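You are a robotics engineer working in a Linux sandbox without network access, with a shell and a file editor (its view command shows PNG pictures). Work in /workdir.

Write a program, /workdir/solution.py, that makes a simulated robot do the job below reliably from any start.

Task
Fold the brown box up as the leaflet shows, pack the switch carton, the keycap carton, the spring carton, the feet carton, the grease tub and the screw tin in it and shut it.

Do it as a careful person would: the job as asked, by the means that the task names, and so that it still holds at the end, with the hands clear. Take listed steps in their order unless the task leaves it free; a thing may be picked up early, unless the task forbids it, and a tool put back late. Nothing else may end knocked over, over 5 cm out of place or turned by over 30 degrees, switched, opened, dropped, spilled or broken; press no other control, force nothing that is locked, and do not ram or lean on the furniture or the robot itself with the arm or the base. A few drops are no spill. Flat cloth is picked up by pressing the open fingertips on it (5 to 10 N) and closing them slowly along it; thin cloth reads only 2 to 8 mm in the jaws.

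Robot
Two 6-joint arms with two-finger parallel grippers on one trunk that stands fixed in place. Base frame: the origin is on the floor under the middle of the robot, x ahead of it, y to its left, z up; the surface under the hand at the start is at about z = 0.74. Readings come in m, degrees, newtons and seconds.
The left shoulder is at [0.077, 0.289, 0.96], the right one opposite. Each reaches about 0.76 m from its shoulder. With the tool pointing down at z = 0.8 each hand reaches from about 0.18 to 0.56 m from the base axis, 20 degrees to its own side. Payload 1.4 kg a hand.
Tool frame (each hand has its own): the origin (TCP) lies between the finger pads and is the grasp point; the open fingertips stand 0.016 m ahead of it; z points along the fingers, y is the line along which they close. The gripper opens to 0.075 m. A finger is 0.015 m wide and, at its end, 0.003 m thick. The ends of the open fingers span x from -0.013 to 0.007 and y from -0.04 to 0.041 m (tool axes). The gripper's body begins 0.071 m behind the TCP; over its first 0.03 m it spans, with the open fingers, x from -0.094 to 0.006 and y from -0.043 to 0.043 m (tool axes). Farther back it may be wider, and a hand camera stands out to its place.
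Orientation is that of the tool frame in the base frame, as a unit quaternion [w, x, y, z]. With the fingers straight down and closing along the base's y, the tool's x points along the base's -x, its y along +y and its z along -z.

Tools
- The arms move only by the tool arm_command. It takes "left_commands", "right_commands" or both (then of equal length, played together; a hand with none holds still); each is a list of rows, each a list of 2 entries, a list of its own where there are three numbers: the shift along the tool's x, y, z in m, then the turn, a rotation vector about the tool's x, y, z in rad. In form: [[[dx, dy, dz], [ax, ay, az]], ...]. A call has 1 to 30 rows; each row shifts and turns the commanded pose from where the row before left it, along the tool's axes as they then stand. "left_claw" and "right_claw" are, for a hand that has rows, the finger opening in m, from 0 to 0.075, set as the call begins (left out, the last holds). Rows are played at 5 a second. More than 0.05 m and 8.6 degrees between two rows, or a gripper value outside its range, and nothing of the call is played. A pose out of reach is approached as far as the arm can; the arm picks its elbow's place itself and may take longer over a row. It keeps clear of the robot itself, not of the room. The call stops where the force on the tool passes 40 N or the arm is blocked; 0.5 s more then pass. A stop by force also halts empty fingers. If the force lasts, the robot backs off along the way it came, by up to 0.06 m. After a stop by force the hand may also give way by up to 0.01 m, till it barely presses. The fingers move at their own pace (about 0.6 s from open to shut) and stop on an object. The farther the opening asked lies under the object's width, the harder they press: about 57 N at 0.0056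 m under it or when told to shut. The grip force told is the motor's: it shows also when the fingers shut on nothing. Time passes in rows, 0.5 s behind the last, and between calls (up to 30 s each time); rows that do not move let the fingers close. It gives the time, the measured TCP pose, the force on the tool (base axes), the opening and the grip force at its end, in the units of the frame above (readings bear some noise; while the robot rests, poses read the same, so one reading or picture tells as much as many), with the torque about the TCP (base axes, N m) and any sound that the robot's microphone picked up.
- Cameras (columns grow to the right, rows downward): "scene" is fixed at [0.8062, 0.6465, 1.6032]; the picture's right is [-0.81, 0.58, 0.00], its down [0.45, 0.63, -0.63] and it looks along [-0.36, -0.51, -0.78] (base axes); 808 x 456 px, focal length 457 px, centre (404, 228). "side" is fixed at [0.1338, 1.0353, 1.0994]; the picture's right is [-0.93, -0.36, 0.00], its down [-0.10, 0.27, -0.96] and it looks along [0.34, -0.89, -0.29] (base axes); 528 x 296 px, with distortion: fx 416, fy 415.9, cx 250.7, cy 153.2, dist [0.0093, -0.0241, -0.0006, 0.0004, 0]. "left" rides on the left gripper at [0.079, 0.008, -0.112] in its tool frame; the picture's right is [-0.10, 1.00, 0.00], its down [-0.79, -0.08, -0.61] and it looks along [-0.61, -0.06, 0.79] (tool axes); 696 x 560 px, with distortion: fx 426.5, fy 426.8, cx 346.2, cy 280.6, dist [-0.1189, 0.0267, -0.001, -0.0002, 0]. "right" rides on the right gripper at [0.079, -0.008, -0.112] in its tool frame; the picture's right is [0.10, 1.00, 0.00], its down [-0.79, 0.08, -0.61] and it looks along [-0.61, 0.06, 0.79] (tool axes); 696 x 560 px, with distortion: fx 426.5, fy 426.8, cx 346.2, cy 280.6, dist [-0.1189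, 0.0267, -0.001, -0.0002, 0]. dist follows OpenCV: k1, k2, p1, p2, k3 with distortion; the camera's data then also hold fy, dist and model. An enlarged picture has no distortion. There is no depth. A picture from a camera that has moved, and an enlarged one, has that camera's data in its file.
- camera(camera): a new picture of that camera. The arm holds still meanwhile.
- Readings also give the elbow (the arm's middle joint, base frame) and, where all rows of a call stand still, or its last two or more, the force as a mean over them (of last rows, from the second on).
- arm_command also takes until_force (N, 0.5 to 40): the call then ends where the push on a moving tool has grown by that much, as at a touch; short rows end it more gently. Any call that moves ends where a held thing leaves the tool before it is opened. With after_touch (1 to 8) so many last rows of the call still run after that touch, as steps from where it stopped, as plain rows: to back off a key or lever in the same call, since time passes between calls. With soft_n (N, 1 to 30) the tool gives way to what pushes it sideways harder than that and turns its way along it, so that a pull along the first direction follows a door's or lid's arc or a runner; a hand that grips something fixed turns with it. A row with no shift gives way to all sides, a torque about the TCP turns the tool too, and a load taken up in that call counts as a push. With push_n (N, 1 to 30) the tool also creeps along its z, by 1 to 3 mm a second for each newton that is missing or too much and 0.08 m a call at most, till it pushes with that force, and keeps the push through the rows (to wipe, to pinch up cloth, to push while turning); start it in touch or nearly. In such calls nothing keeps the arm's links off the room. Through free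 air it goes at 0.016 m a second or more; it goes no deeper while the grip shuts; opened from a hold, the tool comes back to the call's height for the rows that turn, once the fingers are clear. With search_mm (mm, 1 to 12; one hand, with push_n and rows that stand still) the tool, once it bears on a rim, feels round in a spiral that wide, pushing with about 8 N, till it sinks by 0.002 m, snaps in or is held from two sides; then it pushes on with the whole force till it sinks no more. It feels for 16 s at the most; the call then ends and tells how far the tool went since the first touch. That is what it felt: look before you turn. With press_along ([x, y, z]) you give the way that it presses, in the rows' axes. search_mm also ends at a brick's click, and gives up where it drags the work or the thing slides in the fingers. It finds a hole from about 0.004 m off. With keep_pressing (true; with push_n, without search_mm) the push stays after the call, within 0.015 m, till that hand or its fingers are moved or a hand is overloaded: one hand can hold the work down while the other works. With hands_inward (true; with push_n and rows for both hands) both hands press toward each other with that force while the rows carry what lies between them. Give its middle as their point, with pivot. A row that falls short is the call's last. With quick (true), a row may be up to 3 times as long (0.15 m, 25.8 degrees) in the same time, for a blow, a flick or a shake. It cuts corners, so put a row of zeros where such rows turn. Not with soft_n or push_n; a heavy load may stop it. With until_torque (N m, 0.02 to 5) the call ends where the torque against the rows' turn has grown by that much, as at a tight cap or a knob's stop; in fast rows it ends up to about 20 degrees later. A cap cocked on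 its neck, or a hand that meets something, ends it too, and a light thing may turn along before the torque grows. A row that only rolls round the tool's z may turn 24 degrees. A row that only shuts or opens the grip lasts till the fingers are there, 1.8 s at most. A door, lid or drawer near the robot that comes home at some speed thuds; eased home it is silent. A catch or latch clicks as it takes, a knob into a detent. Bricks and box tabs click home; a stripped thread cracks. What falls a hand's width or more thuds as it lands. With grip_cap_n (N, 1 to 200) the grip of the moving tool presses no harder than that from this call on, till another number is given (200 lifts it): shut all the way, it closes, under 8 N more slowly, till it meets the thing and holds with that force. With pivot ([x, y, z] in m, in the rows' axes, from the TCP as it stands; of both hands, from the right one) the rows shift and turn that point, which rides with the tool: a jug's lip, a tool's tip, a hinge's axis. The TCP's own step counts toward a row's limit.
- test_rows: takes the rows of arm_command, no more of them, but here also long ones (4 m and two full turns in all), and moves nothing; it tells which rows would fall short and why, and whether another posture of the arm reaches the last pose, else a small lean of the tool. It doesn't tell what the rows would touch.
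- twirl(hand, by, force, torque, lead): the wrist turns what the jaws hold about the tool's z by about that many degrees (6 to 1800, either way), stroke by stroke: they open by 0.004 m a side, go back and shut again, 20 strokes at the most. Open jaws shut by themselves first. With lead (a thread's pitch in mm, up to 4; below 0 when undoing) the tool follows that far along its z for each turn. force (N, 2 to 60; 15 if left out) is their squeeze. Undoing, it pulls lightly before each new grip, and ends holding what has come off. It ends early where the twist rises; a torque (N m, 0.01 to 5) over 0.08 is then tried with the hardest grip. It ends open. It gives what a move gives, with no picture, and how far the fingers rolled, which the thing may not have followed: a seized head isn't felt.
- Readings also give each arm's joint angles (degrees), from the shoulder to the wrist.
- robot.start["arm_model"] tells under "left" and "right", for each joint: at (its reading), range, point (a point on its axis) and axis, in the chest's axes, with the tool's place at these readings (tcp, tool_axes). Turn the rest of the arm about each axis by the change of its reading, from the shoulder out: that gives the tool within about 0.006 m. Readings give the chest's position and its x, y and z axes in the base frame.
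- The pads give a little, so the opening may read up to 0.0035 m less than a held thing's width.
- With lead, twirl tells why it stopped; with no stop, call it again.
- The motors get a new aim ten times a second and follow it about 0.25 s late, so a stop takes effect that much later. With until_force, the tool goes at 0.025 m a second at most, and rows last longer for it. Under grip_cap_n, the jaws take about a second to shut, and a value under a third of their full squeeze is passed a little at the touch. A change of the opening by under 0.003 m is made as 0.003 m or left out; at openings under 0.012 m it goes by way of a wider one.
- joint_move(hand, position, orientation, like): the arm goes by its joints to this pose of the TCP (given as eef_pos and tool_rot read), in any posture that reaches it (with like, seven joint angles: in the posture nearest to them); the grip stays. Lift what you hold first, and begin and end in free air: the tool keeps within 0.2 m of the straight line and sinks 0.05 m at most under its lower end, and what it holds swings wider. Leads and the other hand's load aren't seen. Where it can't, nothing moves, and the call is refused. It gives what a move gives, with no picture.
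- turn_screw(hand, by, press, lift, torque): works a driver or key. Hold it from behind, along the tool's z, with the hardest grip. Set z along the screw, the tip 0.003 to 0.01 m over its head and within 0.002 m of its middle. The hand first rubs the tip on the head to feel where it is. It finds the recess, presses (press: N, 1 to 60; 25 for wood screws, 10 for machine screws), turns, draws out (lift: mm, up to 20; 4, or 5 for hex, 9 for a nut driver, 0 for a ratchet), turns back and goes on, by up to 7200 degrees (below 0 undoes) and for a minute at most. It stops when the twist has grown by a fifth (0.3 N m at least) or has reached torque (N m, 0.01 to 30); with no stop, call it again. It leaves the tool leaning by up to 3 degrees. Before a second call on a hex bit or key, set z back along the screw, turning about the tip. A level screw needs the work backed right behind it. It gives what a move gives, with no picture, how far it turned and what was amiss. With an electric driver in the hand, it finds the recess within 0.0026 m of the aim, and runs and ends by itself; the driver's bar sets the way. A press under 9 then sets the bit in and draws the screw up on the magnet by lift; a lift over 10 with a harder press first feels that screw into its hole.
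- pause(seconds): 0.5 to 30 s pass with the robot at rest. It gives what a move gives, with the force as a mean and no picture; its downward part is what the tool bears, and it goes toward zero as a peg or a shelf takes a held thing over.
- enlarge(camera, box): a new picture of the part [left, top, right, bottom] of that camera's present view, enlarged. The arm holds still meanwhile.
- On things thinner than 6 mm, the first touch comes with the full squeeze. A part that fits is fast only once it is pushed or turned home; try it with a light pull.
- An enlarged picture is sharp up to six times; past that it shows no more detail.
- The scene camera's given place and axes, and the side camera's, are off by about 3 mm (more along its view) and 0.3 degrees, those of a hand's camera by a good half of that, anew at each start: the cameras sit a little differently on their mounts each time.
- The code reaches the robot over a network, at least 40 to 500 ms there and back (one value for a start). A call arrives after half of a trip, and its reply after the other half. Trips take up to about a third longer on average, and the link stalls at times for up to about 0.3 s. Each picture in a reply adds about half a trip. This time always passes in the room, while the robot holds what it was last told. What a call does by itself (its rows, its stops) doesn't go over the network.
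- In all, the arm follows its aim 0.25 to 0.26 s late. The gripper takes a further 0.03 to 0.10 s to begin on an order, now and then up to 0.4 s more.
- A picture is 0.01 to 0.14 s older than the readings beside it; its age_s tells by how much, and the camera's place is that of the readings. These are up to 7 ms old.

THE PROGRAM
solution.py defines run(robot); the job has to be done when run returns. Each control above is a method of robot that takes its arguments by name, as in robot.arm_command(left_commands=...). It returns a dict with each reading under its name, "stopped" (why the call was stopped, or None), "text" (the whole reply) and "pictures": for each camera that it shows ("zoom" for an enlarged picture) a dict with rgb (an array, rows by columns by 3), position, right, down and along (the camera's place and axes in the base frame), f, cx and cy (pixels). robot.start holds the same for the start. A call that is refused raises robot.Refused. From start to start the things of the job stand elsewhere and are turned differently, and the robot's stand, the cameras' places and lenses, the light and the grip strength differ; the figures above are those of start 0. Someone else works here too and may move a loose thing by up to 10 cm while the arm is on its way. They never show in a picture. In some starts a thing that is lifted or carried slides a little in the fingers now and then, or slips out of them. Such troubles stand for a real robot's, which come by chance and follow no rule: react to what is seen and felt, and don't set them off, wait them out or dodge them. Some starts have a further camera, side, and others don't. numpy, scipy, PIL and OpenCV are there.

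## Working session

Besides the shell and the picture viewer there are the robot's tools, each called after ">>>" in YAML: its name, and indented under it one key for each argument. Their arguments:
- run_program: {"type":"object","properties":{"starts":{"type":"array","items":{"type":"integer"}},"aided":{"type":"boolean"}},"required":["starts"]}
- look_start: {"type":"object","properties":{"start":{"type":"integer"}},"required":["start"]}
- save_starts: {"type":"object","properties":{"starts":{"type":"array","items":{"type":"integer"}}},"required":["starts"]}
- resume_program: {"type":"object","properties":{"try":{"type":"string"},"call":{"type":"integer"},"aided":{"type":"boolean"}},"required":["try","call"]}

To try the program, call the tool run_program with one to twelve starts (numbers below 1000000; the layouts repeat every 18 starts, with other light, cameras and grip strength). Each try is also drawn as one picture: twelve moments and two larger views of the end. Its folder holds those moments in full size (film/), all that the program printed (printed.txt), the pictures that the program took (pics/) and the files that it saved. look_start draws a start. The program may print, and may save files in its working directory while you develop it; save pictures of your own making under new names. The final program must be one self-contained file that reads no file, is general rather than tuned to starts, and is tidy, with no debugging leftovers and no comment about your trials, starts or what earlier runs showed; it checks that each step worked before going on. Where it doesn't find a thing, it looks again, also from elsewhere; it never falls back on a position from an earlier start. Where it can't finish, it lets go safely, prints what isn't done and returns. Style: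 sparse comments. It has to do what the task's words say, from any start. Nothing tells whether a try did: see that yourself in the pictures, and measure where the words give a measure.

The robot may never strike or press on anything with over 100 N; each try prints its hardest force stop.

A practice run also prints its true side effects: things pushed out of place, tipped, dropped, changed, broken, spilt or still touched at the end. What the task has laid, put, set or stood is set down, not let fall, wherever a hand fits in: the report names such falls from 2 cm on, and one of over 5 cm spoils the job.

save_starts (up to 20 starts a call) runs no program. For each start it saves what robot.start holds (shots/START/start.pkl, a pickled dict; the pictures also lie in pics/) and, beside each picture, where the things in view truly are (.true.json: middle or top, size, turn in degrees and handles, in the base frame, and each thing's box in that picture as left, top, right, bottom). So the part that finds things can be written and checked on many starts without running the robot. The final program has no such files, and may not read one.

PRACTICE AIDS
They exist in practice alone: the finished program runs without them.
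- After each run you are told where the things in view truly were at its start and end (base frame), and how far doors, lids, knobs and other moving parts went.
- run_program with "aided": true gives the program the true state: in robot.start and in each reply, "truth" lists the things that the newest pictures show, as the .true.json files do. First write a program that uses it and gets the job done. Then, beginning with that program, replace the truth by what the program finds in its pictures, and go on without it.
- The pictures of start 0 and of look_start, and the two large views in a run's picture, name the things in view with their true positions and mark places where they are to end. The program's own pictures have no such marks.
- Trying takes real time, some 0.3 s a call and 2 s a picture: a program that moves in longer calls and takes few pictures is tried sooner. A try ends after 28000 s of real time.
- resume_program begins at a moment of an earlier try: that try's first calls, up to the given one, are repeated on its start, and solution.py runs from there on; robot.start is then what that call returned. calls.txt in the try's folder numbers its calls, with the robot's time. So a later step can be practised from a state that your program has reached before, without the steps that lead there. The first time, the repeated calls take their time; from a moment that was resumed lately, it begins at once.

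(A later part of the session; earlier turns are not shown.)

```bash
cd /workdir && ls && cat runs/008_start4/log.txt | tail -30 && cat e2.py
```

```text
__pycache__
act.py
cal.pkl
dev.py
devbase.py
devvis.py
e1.py
e2.py
e3.py
exp1.py
exp2.py
job.py
kin.py
mk.sh
pics
runs
see.py
shots
solution.py
start0
t1.py
t2.py
t3.py
t4.py
t5.py
t6.py
vis.py
locate right 0.87 230.0 [ 0.03 -0.12  0.14] [-0.01  0.17  0.15]
   TEXT 52 stops so far: 1
   TEXT 52 stopped in row 3 (right hand): the arm was blocked (hand on something outside); the commanded pose is now the measured one
Traceback (most recent call last):
  File "solution.py", line 929, in run
    experiment(job)
    ~~~~~~~~~~^^^^^
  File "solution.py", line 941, in experiment
    rig.move(Rr,H,step=0.005); rig.press(Rr,F(0,0,-15),3); state(job,Rr)
                               ~~~~~~~~~^^^^^^^^^^^^^^^^^
  File "solution.py", line 686, in press
    self.play({arm: [arm.goal] * rows}, pushes={arm: push})
    ~~~~~~~~~^^^^^^^^^^^^^^^^^^^^^^^^^^^^^^^^^^^^^^^^^^^^^^
  File "solution.py", line 677, in play
    self.send(aims, claws, **options)
    ~~~~~~~~~^^^^^^^^^^^^^^^^^^^^^^^^
  File "solution.py", line 662, in send
    raise Trouble(f"a move was stopped: {reply['stopped']}")
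<run_path>.Trouble: a move was stopped: stopped in row 3 (right hand): the arm was blocked (hand on something outside); the commanded pose is now the measured one

def experiment(job):
    rig=job.rig; L=job.left; Rr=job.right
    B=job.box.frame; F=lambda *f: B[:3,:3]@np.array(f,float)
    H=B@at((-10,-70,1.5),leaning(45,65,155))
    rig.move(Rr,shifted(H,0.06*EZ),claw=0.0); rig.settle(Rr); job.locate(Rr)
    rig.move(Rr,shifted(H,0.01*EZ)); rig.settle(Rr)
    rig.move(Rr,H,step=0.005); rig.press(Rr,F(0,0,-15),3); state(job,Rr)
    L.contact=TIP+[0,-0.0375,0]
    def hook(x,z,lean): return B@at((x,55,z),leaning(lean,0,0),L.contact)
    rig.move(L,hook(-160,60,15)); rig.settle(L); job.locate(L)
    rig.move(L,hook(-160,8,15),step=0.015); rig.settle(L); state(job,L)
    rig.move(L,hook(-160,-1.5,15),step=0.003,push=F(0,0,-2)); state(job,L)
    save(job,'ready')
    rig.move(L,hook(-154.5,-1.5,15),step=0.002,push=F(8,0,-1)); state(job,L); snap(job,'pushed',(-130,40,10),0.15)
    for a in (8,16,25,35,45):
        r=53; c,s=math.cos(math.radians(a)),math.sin(math.radians(a))
        rig.move(L,hook(-101.5-r*c,r*s-1.5,15),step=0.003,push=F(6*c,0,-2*s)); state(job,L); snap(job,f'arc {a}',(-130,40,10),0.15)
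    rig.move(L,hook(-120,20,10),step=0.003,push=F(1,0,0)); state(job,L); snap(job,f'in',(-130,40,10),0.15)
    rig.move(L,hook(-104,10,0),step=0.003); state(job,L); snap(job,f'in2',(-130,40,10),0.15)
    save(job,'up')
    rig.move(L,hook(-160,20,0),step=0.01,push=F(0,0,0)); state(job,L); snap(job,f'released',(-130,40,10),0.15)
    rig.call('pause',seconds=20); snap(job,f'released 20 s',(-130,40,10),0.15)
```

```bash
cd /workdir && cat kin.py act.py job.py dev.py mk.sh
```

```text
import math
import time

import cv2
import numpy as np
from scipy.optimize import least_squares
from scipy.spatial.transform import Rotation as Rot

np.set_printoptions(precision=4, suppress=True, linewidth=160)
EX, EY, EZ = np.eye(3)
OTHER = {"left": "right", "right": "left"}


def unit(v):
    v = np.asarray(v, float)
    return v / np.linalg.norm(v)


def rot(axis, degrees):
    return Rot.from_rotvec(unit(axis) * math.radians(degrees)).as_matrix()


def rotvec(R):
    return Rot.from_matrix(R).as_rotvec()


def from_quat(q):
    return Rot.from_quat([q[1], q[2], q[3], q[0]]).as_matrix()


def to_quat(R):
    x, y, z, w = Rot.from_matrix(R).as_quat()
    return [float(w), float(x), float(y), float(z)]


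def pose(p, R=None):
    T = np.eye(4)
    T[:3, 3] = p
    if R is not None:
        T[:3, :3] = R
    return T


def inv(T):
    return pose(-T[:3, :3].T @ T[:3, 3], T[:3, :3].T)


def apply(T, p):
    return np.asarray(p, float) @ T[:3, :3].T + T[:3, 3]


def frame(z, y):
    z = unit(z)
    y = unit(np.asarray(y, float) - np.dot(y, z) * z)
    return np.column_stack([np.cross(y, z), y, z])


def turn_about(point, axis, angle):
    k = np.array([[0, -axis[2], axis[1]], [axis[2], 0, -axis[0]], [-axis[1], axis[0], 0]])
    R = np.eye(3) + math.sin(angle) * k + (1 - math.cos(angle)) * k @ k
    return pose(point - R @ point, R)


class Chain:
    """One arm's kinematics, in the base frame."""

    def __init__(self, model, chest):
        use = [0, 1, 3, 4, 5, 6]
        self.at = np.radians(model["at"])[use]
        self.limits = np.radians(model["range"])[use]
        self.points = apply(chest, np.array(model["point"])[use])
        self.axes = np.array([unit(chest[:3, :3] @ model["axis"][j]) for j in use])
        self.tool = chest @ pose(model["tcp"], Rot.from_matrix(np.array(model["tool_axes"]).T).as_matrix())

    def links(self, q):
        T, out = np.eye(4), []
        for point, axis, angle in zip(self.points, self.axes, q - self.at):
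            T = T @ turn_about(point, axis, angle)
            out.append(T)
        return out

    def forward(self, q):
        return self.links(q)[-1] @ self.tool

    def jacobian(self, q):
        links = self.links(q)
        T = links[-1] @ self.tool
        J = np.zeros((6, 6))
        for j, L in enumerate(links):
            axis = L[:3, :3] @ self.axes[j]
            J[:3, j] = np.cross(axis, T[:3, 3] - apply(L, self.points[j]))
            J[3:, j] = axis
        return T, J

    def solve(self, goal, q, limits=None, steps=60):
        q = np.array(q, float)
        limits = self.limits + [-0.1, 0.1] if limits is None else limits
        w = np.array([1, 1, 1, 0.2, 0.2, 0.2])
        for _ in range(steps):
            T, J = self.jacobian(q)
            e = w * np.r_[goal[:3, 3] - T[:3, 3], rotvec(goal[:3, :3] @ T[:3, :3].T)]
            if np.linalg.norm(e) < 2e-5:
                break
            J = w[:, None] * J
            dq = np.linalg.solve(J.T @ J + 1e-5 * np.eye(6), J.T @ e)
            q = np.clip(q + dq * min(1, 0.4 / np.abs(dq).max()), *limits.T)
        return q, float(np.linalg.norm(e))


# ---------------------------------------------------------------- the arms

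STIFFNESS = np.array([80.0, 80, 80, 10, 10, 10])
OPEN = 0.075
TIP = np.array([0.0, 0.0, 0.0155])


class Trouble(Exception):
    """A step did not work."""


def between(A, B, u):
    turn = Rot.from_rotvec(u * rotvec(A[:3, :3].T @ B[:3, :3])).as_matrix()
    return pose(A[:3, 3] + u * (B[:3, 3] - A[:3, 3]), A[:3, :3] @ turn)


def line(A, B, step=0.03, degrees=7.0):
    """Poses from A (left out) to B, one a row."""
    angle = math.degrees(np.linalg.norm(rotvec(A[:3, :3].T @ B[:3, :3])))
    n = max(1, math.ceil(np.linalg.norm(B[:3, 3] - A[:3, 3]) / step), math.ceil(angle / degrees))
    return [between(A, B, (i + 1) / n) for i in range(n)]


def shifted(T, by):
    return pose(T[:3, 3] + by, T[:3, :3])


class Arm:
    """One arm: what it reads, what it was told, and how its true pose differs from both."""

    def __init__(self, name, start):
        self.name = name
        self.chain = Chain(start["arm_model"][name], pose(start["chest position"], np.array(start["chest axes"]).T))
        self.zero = np.zeros(6)
        self.fix = np.eye(4)
        self.claw = OPEN
        self.update(start)
        self.mount = inv(self.chain.forward(self.q)) @ View(start["pictures"][name]).told
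        self.restart()

    def update(self, reply):
        told = pose(reply[self.name + "_eef_pos"], from_quat(reply[self.name + "_tool_rot"]))
        self.q = self.chain.solve(told, np.radians(reply[self.name + "_joint angles"])[[0, 1, 3, 4, 5, 6]])[0]
        self.opening = reply[self.name + "_opening"]
        self.force = np.array(reply[self.name + "_contact_force"])

    def restart(self, q=None):
        self.want = (self.q if q is None else q).copy()
        self.lead = np.zeros(6)
        self.push, self.contact = np.zeros(3), TIP
        self.told = self.chain.forward(self.want)

    def true(self, q):
        return self.fix @ self.chain.forward(q + self.zero)

    @property
    def now(self):
        return self.true(self.q)

    @property
    def goal(self):
        return self.true(self.want)

    def joints(self, T, near):
        """The readings at which the tool truly is at T, and by how much it falls short."""
        limits = self.chain.limits + self.zero[:, None] + [0.03, -0.03]
        q, short = self.chain.solve(inv(self.fix) @ T, near + self.zero, limits)
        return q - self.zero, short

    def plan(self, path):
        q, out = self.want, []
        for T in path:
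            q, short = self.joints(T, q)
            if short > 0.004:
                raise Trouble(f"the {self.name} hand can't reach {np.round(T[:3, 3], 3)}")
            out.append(q)
        return out

    def lag(self):
        """How far each joint trails its aim; the shoulder's friction grows with the reach."""
        wrist = apply(self.chain.links(self.want)[3], self.chain.points[3])
        reach = np.linalg.norm((wrist - self.chain.points[0])[:2])
        return np.radians([0.22, np.interp(reach, [0.22, 0.48], [0.35, 1.05]), 0.5, 0.4, 0.38, 0.42])

    def aim(self):
        """The pose to command: the wanted joints, led by their lag and bent by the wanted push."""
        T, J = self.chain.jacobian(self.want + self.zero)
        torque = J.T @ np.r_[self.push, np.cross(T[:3, :3] @ self.contact, self.push)]
        return self.chain.forward(np.clip(self.want + self.lead + torque / STIFFNESS, *(self.chain.limits + [0.01, -0.01]).T))

    def aims(self, joints, pushes):
        out = []
        for q, push in zip(joints, pushes):
            lag = self.lag()
            self.lead = np.clip(self.lead + 2 * (q - self.want), -lag, lag)
            self.want, self.push = q, np.array(push, float)
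            out.append(self.aim())
        return out

    def solids(self, grow=0.006):
        T = self.now
        parts = [apply(T, part) for part in hand_solids(self.opening, grow)]
        parts.append(apply(T, block((-0.02, 0.105), (-0.025, 0.025), (-0.145, -0.1))))
        links = self.chain.links(self.q + self.zero)
        joints = [apply(links[j], self.chain.points[j]) for j in range(1, 6)]
        ball = block(*[(-0.04, 0.04)] * 3)
        return parts + [np.r_[a + ball, b + ball] for a, b in zip(joints[:-1], joints[1:])]


class Rig:
    """Moves both arms by true poses and takes pictures."""

    def __init__(self, robot):
        self.robot = robot
        self.arms = {name: Arm(name, robot.start) for name in OTHER}
        self.left, self.right = self.arms["left"], self.arms["right"]
        self.fixed = {name: View(picture) for name, picture in robot.start["pictures"].items() if name not in OTHER}
        self.reply = None

    def call(self, control, **arguments):
        reply = getattr(self.robot, control)(**arguments)
        if "left_eef_pos" in reply:
            self.reply = reply
            for arm in self.arms.values():
                arm.update(reply)
        return reply

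    def send(self, aims, claws, **options):
        """Plays commanded poses, a list for each moving arm."""
        rows = {arm: [] for arm in aims}
        for poses in zip(*aims.values()):
            n = max(len(line(arm.told, T, 0.048, 8.3)) for arm, T in zip(aims, poses))
            for arm, T in zip(aims, poses):
                for step in [between(arm.told, T, (i + 1) / n) for i in range(n)]:
                    d = inv(arm.told) @ step
                    rows[arm].append([d[:3, 3].tolist(), rotvec(d[:3, :3]).tolist()])
                    arm.told = step
        for arm, claw in claws.items():
            arm.claw = claw
        for i in range(0, len(next(iter(rows.values()))), 30):
            arguments = {arm.name + "_commands": rows[arm][i:i + 30] for arm in rows}
            if i == 0:
                arguments.update({arm.name + "_claw": float(claw) for arm, claw in claws.items()})
            reply = self.call("arm_command", **arguments, **options)
            if reply["stopped"]:
                for arm in rows:
                    arm.restart()
                raise Trouble(f"a move was stopped: {reply['stopped']}")

    def play(self, paths, claws=None, pushes=None, **options):
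        """Follows a list of true poses with each arm in paths, a pose a row.

        pushes gives an arm's force on the work: one to ramp to, or one for each row."""
        claws, pushes = claws or {}, pushes or {}
        plans = {arm: arm.plan(path) for arm, path in paths.items()}
        plans.update({arm: [arm.want] for arm in list(claws) + list(pushes) if arm not in plans})
        n = max(map(len, plans.values()))
        aims = {}
        for arm, plan in plans.items():
            push = np.array(pushes.get(arm, arm.push), float)
            push = list(np.linspace(arm.push, push, len(plan) + 1)[1:] if push.ndim == 1 else push)
            aims[arm] = arm.aims(plan + plan[-1:] * (n - len(plan)), push + push[-1:] * (n - len(push)))
        self.send(aims, claws, **options)

    def move(self, arm, *goals, step=0.03, degrees=7.0, claw=None, push=None, **options):
        path = [arm.goal]
        for T in goals:
            path += line(path[-1], T, step, degrees)
        self.play({arm: path[1:]}, {} if claw is None else {arm: claw}, {} if push is None else {arm: push}, **options)

    def press(self, arm, push, rows=2):
        self.play({arm: [arm.goal] * rows}, pushes={arm: push})

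    def grip(self, arm, claw, rows=3, **options):
        self.send({arm: [arm.told] * rows}, {arm: claw}, **options)

    def settle(self, arm, within=0.0008, tries=4):
        """In free air: works off what the joints' friction has left."""
        for _ in range(tries):
            if np.linalg.norm(apply(arm.now, arm.contact) - apply(arm.goal, arm.contact)) < within:
                break
            miss = arm.want - arm.q
            way = np.sign(miss) * (np.abs(miss) > 0.001)
            held = (arm.lead + miss) * way
            arm.lead = np.where(way == 0, arm.lead, way * np.maximum(held, 0.6 * arm.lag()))
            self.send({arm: [arm.aim()] * 2}, {})

    def swing(self, arm, T):
        """By the joints, through free air; also tells the arm its aim afresh."""
        q = arm.plan(line(arm.goal, T))[-1]
        aim = arm.chain.forward(q)
        self.call("joint_move", hand=arm.name, position=aim[:3, 3].tolist(), orientation=to_quat(aim[:3, :3]),
                  like=np.degrees(np.insert(q, 2, 0)).tolist())
        arm.restart(q)

    def picture(self, name, around=None, size=None):
        """A new view; of a fixed camera enlarged to size (m) round a point, if given."""
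        if name in self.arms:
            arm = self.arms[name]
            view = View(self.call("camera", camera=name)["pictures"][name], arm.now @ arm.mount)
            view.q = arm.q
            view.hide([apply(arm.now, part) for part in hand_solids(arm.opening, 0.002)])
            view.hide(self.arms[OTHER[name]].solids())
            return view
        whole = self.fixed[name]
        if around is None:
            view = View(self.call("camera", camera=name)["pictures"][name], whole.T)
        else:
            half = 0.5 * size * whole.f[0] / np.linalg.norm(around - whole.T[:3, 3]) * whole.size / whole.size[1]
            half = np.minimum(half, whole.size / 2 - 1)
            middle = np.clip(whole.pixels(around), half, whole.size - half)
            reply = self.call("enlarge", camera=name, box=[int(v) for v in np.r_[middle - half, middle + half]])
            view = View(reply["pictures"]["zoom"])
            view.T = whole.T @ inv(whole.told) @ view.told
        for arm in self.arms.values():
            view.hide(arm.solids())
        return view


# ---------------------------------------------------------------- the job

def leaning(degrees, toward, y):
    """Tool axes: fingers down but leaning so that they point toward a compass angle; y is the closing line's angle."""
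    heading = rot(EZ, toward) @ EX
    return rot(np.cross(heading, EZ), degrees) @ frame(-EZ, rot(EZ, y) @ EX)


def at(point, R, tip=TIP):
    """The tool pose that puts its point tip at a point given in mm."""
    return pose(np.asarray(point, float) / 1000 - R @ tip, R)


class Job:
    def __init__(self, robot):
        self.rig = Rig(robot)
        self.left, self.right = self.rig.left, self.rig.right
        self.box = None

    def park(self, arm):
        s = 1 if arm is self.left else -1
        return pose([0.27, 0.42, 0.93] if s > 0 else [0.30, -0.25, 0.93], leaning(0, 0, 90))

    def survey(self):
        rig = self.rig
        scene = rig.fixed["scene"]
        rig.swing(self.right, self.park(self.right))
        rig.swing(self.left, self.park(self.left))
        scene = rig.picture("scene")
        box = seek_box(scene, Box(x=0.45, y=0.2))
        box, report = fit([scene], box, dict(x=0.01, y=0.01, yaw=2), [None], (4, 3, 2, 2))
        views = {}
        centre = pose([box["x"], box["y"], TABLE])
        stations = {
            self.left: [((-30, 130, 130), 0, 0, 0), ((-60, -10, 70), 0, 0, 10), ((-50, -60, 130), 10, 0, 90),
                        ((-20, 30, 90), 25, -60, 45), ((-40, 40, 110), 10, 0, 160), ((-30, 90, 90), 0, 0, 90)],
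            self.right: [((-50, -150, 120), 10, 60, 130), ((-30, -90, 80), 20, 60, 180), ((-20, -30, 100), 40, 60, 150),
                         ((-40, -60, 80), 35, 60, 70), ((-60, -120, 110), 30, 60, 220)]}
        for arm, places in stations.items():
            views[arm] = []
            for point, *angles in places:
                try:
                    rig.move(arm, centre @ at(point, leaning(*angles)), step=0.04)
                except Trouble as e:
                    log(e)
                    continue
                rig.grip(arm, OPEN, 1)
                views[arm].append(rig.picture(arm.name))
            rig.move(arm, self.park(arm), step=0.04)
            arm.mount = fit_mount(views[arm], arm.mount, arm.opening)
            for view in views[arm]:
                view.T = arm.true(view.q) @ arm.mount
                seek_camera(view, box)
                _, report = fit([view], box, {}, [(0.015, 3, view.T[:3, 3] + 0.15 * view.T[:3, 2])], (12, 8, 5, 3, 2, 2))
                view.good = share(report) > 0.55 and report[0, 1].sum() > 50
                log(arm.name, 'view', round(share(report), 2), report[0, 1].sum())
            views[arm] = [view for view in views[arm] if view.good]
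        self.calibrate(views, box)

    def calibrate(self, views, box):
        """Finds the joints' zero errors and the box's place from the hand cameras' fitted frames."""
        B = box.frame

        def misses(x):
            moved = box.but(x=box["x"] + 0.005 * x[0], y=box["y"] + 0.005 * x[1], yaw=box["yaw"] + 0.3 * x[2])
            out = [x]
            for arm, zero in zip(views, x[3:].reshape(2, 6) * np.radians([1, 1.5, 2, 3, 2, 3])):
                for view in views[arm]:
                    seen = moved.frame @ inv(B) @ view.T @ inv(arm.mount)
                    T = arm.chain.forward(view.q + zero)
                    out += [(seen[:3, 3] - T[:3, 3]) / 0.001, rotvec(seen[:3, :3] @ T[:3, :3].T) / 0.005]
            return np.concatenate(out)

        result = least_squares(misses, np.zeros(15), loss="soft_l1", f_scale=2)
        x = result.x
        log('calibration', x.round(2), result.fun[15:].reshape(-1, 6).round(1))
        self.box = box.but(x=box["x"] + 0.005 * x[0], y=box["y"] + 0.005 * x[1], yaw=box["yaw"] + 0.3 * x[2])
        for arm, zero in zip(views, x[3:].reshape(2, 6) * np.radians([1, 1.5, 2, 3, 2, 3])):
            arm.zero = zero
        scene = self.rig.picture("scene", self.box.frame[:3, 3] + [0, 0.07, 0], 0.5)
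        whole = self.rig.fixed["scene"]
        before = scene.T = self.box.frame @ inv(B) @ scene.T
        _, report = fit([scene], self.box, {}, [(0.004, 0.3, self.box.frame[:3, 3])])
        whole.T = scene.T @ inv(scene.told) @ whole.told
        log('scene', share(report))

    def locate(self, arm, free=None):
        """Corrects the arm's idea of its pose by what its camera shows of the box."""
        view = self.rig.picture(arm.name)
        before = view.T
        self.box, report = fit([view], self.box, free or {}, [(0.003, 0.5, arm.now[:3, 3])], (12, 8, 5, 3, 2, 2))
        change = view.T @ inv(before)
        log('locate', arm.name, round(share(report), 2), report[0, 1].sum(), 1000 * (apply(change, arm.now[:3, 3]) - arm.now[:3, 3]), np.degrees(rotvec(change[:3, :3])))
        arm.fix = change @ arm.fix
        return view


import pickle, os
LOG = open('log.txt', 'w')
def log(*a):
    print(*[x.round(2) if isinstance(x, np.ndarray) else round(x, 4) if isinstance(x, float) else x for x in a], file=LOG, flush=True)
_call = Rig.call
def _counted(self, control, **k):
    self.calls = getattr(self, 'calls', 0) + 1
    r = _call(self, control, **k)
    if 'truth' in r: self.truth = r['truth']
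    if r.get('text'):
        for l in r['text'].split('\n'):
            if not l.startswith(('left_', 'right_', 'chest', 'clock', 'left joints', 'right joints', 'taken')) and 'times; it has' not in l: log('   TEXT', self.calls, l)
    return r
Rig.call = _counted
def _plain(o):
    if isinstance(o, Box): return ('Box', dict(o))
    if isinstance(o, View): return ('View', {k: v for k, v in o.__dict__.items() if k not in ('light',)})
    return ('raw', o)
def save(job, name):
    d = dict(calls=job.rig.calls, start=job.start0,
             arms={n: {k: v for k, v in a.__dict__.items() if k != 'chain'} for n, a in job.rig.arms.items()},
             fixed={n: v.T for n, v in job.rig.fixed.items()},
             job={k: _plain(v) for k, v in job.__dict__.items() if k not in ('rig', 'left', 'right', 'start0')})
    pickle.dump(d, open(f'ck_{name}.pkl', 'wb')); log('CHECKPOINT', name, 'call', job.rig.calls)
def begin(robot):
    if not RESUME:
        job = Job(robot); job.start0 = {k: v for k, v in robot.start.items()}; job.rig.calls = 0
        return job
    d = pickle.load(open(f'/workdir/runs/{RESUME[0]}/ck_{RESUME[1]}.pkl', 'rb'))
    class Fake:
        start = d['start']
    job = Job(Fake); job.rig.robot = robot; job.start0 = d['start']; job.rig.calls = d['calls']
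    for n, a in job.rig.arms.items(): a.__dict__.update(d['arms'][n])
    for n, T in d['fixed'].items(): job.rig.fixed[n].T = T
    for k, (kind, v) in d['job'].items(): setattr(job, k, Box(v) if kind == 'Box' else v)
    return job
SHOTS = []
def snap(job, label, around=(0, 0, 30), size=0.25, cams=('scene',), truth=True):
    for c in cams:
        v = job.rig.picture(c, apply(job.box.frame, np.array(around) / 1000), size) if c not in OTHER else job.rig.picture(c)
        SHOTS.append((label, v.rgb))
    msg = ''
    if truth and getattr(job.rig, 'truth', None):
        try:
            tb = true_box(job.rig.truth); b = [t for t in job.rig.truth if t['name'] == 'brown box'][0]
            msg = f"x {tb['x']:.4f} y {tb['y']:.4f} yaw {tb['yaw']:.1f} z {b['centre'][2]} tilt {b.get('tilt')} " + ' '.join(f'{k}={tb[k]:.0f}' for k in tb.known if abs(tb[k]) > 0.5)
            job.tb = tb
        except Exception as e: msg = repr(e)
    log(f'[{len(SHOTS) - 1}]', label, '|', msg)
def state(job, arm):
    Bi = inv(job.box.frame)
    log('    ', arm.name, 'tip', (1000 * apply(Bi @ arm.now, arm.contact)).round(1), 'lag', (1000 * Bi[:3, :3] @ (apply(arm.now, arm.contact) - apply(arm.goal, arm.contact))).round(1), 'F', (Bi[:3, :3] @ arm.force).round(1), 'open', round(1000 * arm.opening, 1), 'grip', (job.rig.reply or {}).get(arm.name + '_grasp_force'), 'q', np.degrees(arm.q).round())
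def finish(cols=3, width=540):
    if SHOTS:
        ims = [cv2.resize(s[1], None, fx=width / s[1].shape[1], fy=width / s[1].shape[1], interpolation=cv2.INTER_AREA) if s[1].shape[1] / s[1].shape[0] > 1.5 else cv2.resize(s[1][:440], (int(width * 0.564 * 696 / 440), int(width * 0.564)), interpolation=cv2.INTER_AREA) for s in SHOTS]
        for k in range(0, len(ims), 12):
            tile(ims[k:k + 12], f'sheet{k // 12}.png', cols, 1.0, [f'{i} {s[0]}' for i, s in enumerate(SHOTS)][k:k + 12])
        for i, s in enumerate(SHOTS): Image.fromarray(s[1]).save(f'shot{i}.jpg', quality=90)
def run(robot):
    import traceback
    job = begin(robot)
    try:
        experiment(job)
    except Exception:
        log(traceback.format_exc()[-900:]); print('FAILED')
    finally:
        finish()
#!/bin/bash
# usage: mk.sh exp.py [run checkpoint]
cd /workdir
if [ -n "$2" ]; then R="('$2','$3')"; grep -h "CHECKPOINT $3 " runs/$2/log.txt; else R=None; fi
(cat kin.py see.py act.py job.py devvis.py dev.py; echo "RESUME=$R"; cat $1) > solution.py
python3 -m py_compile solution.py
```

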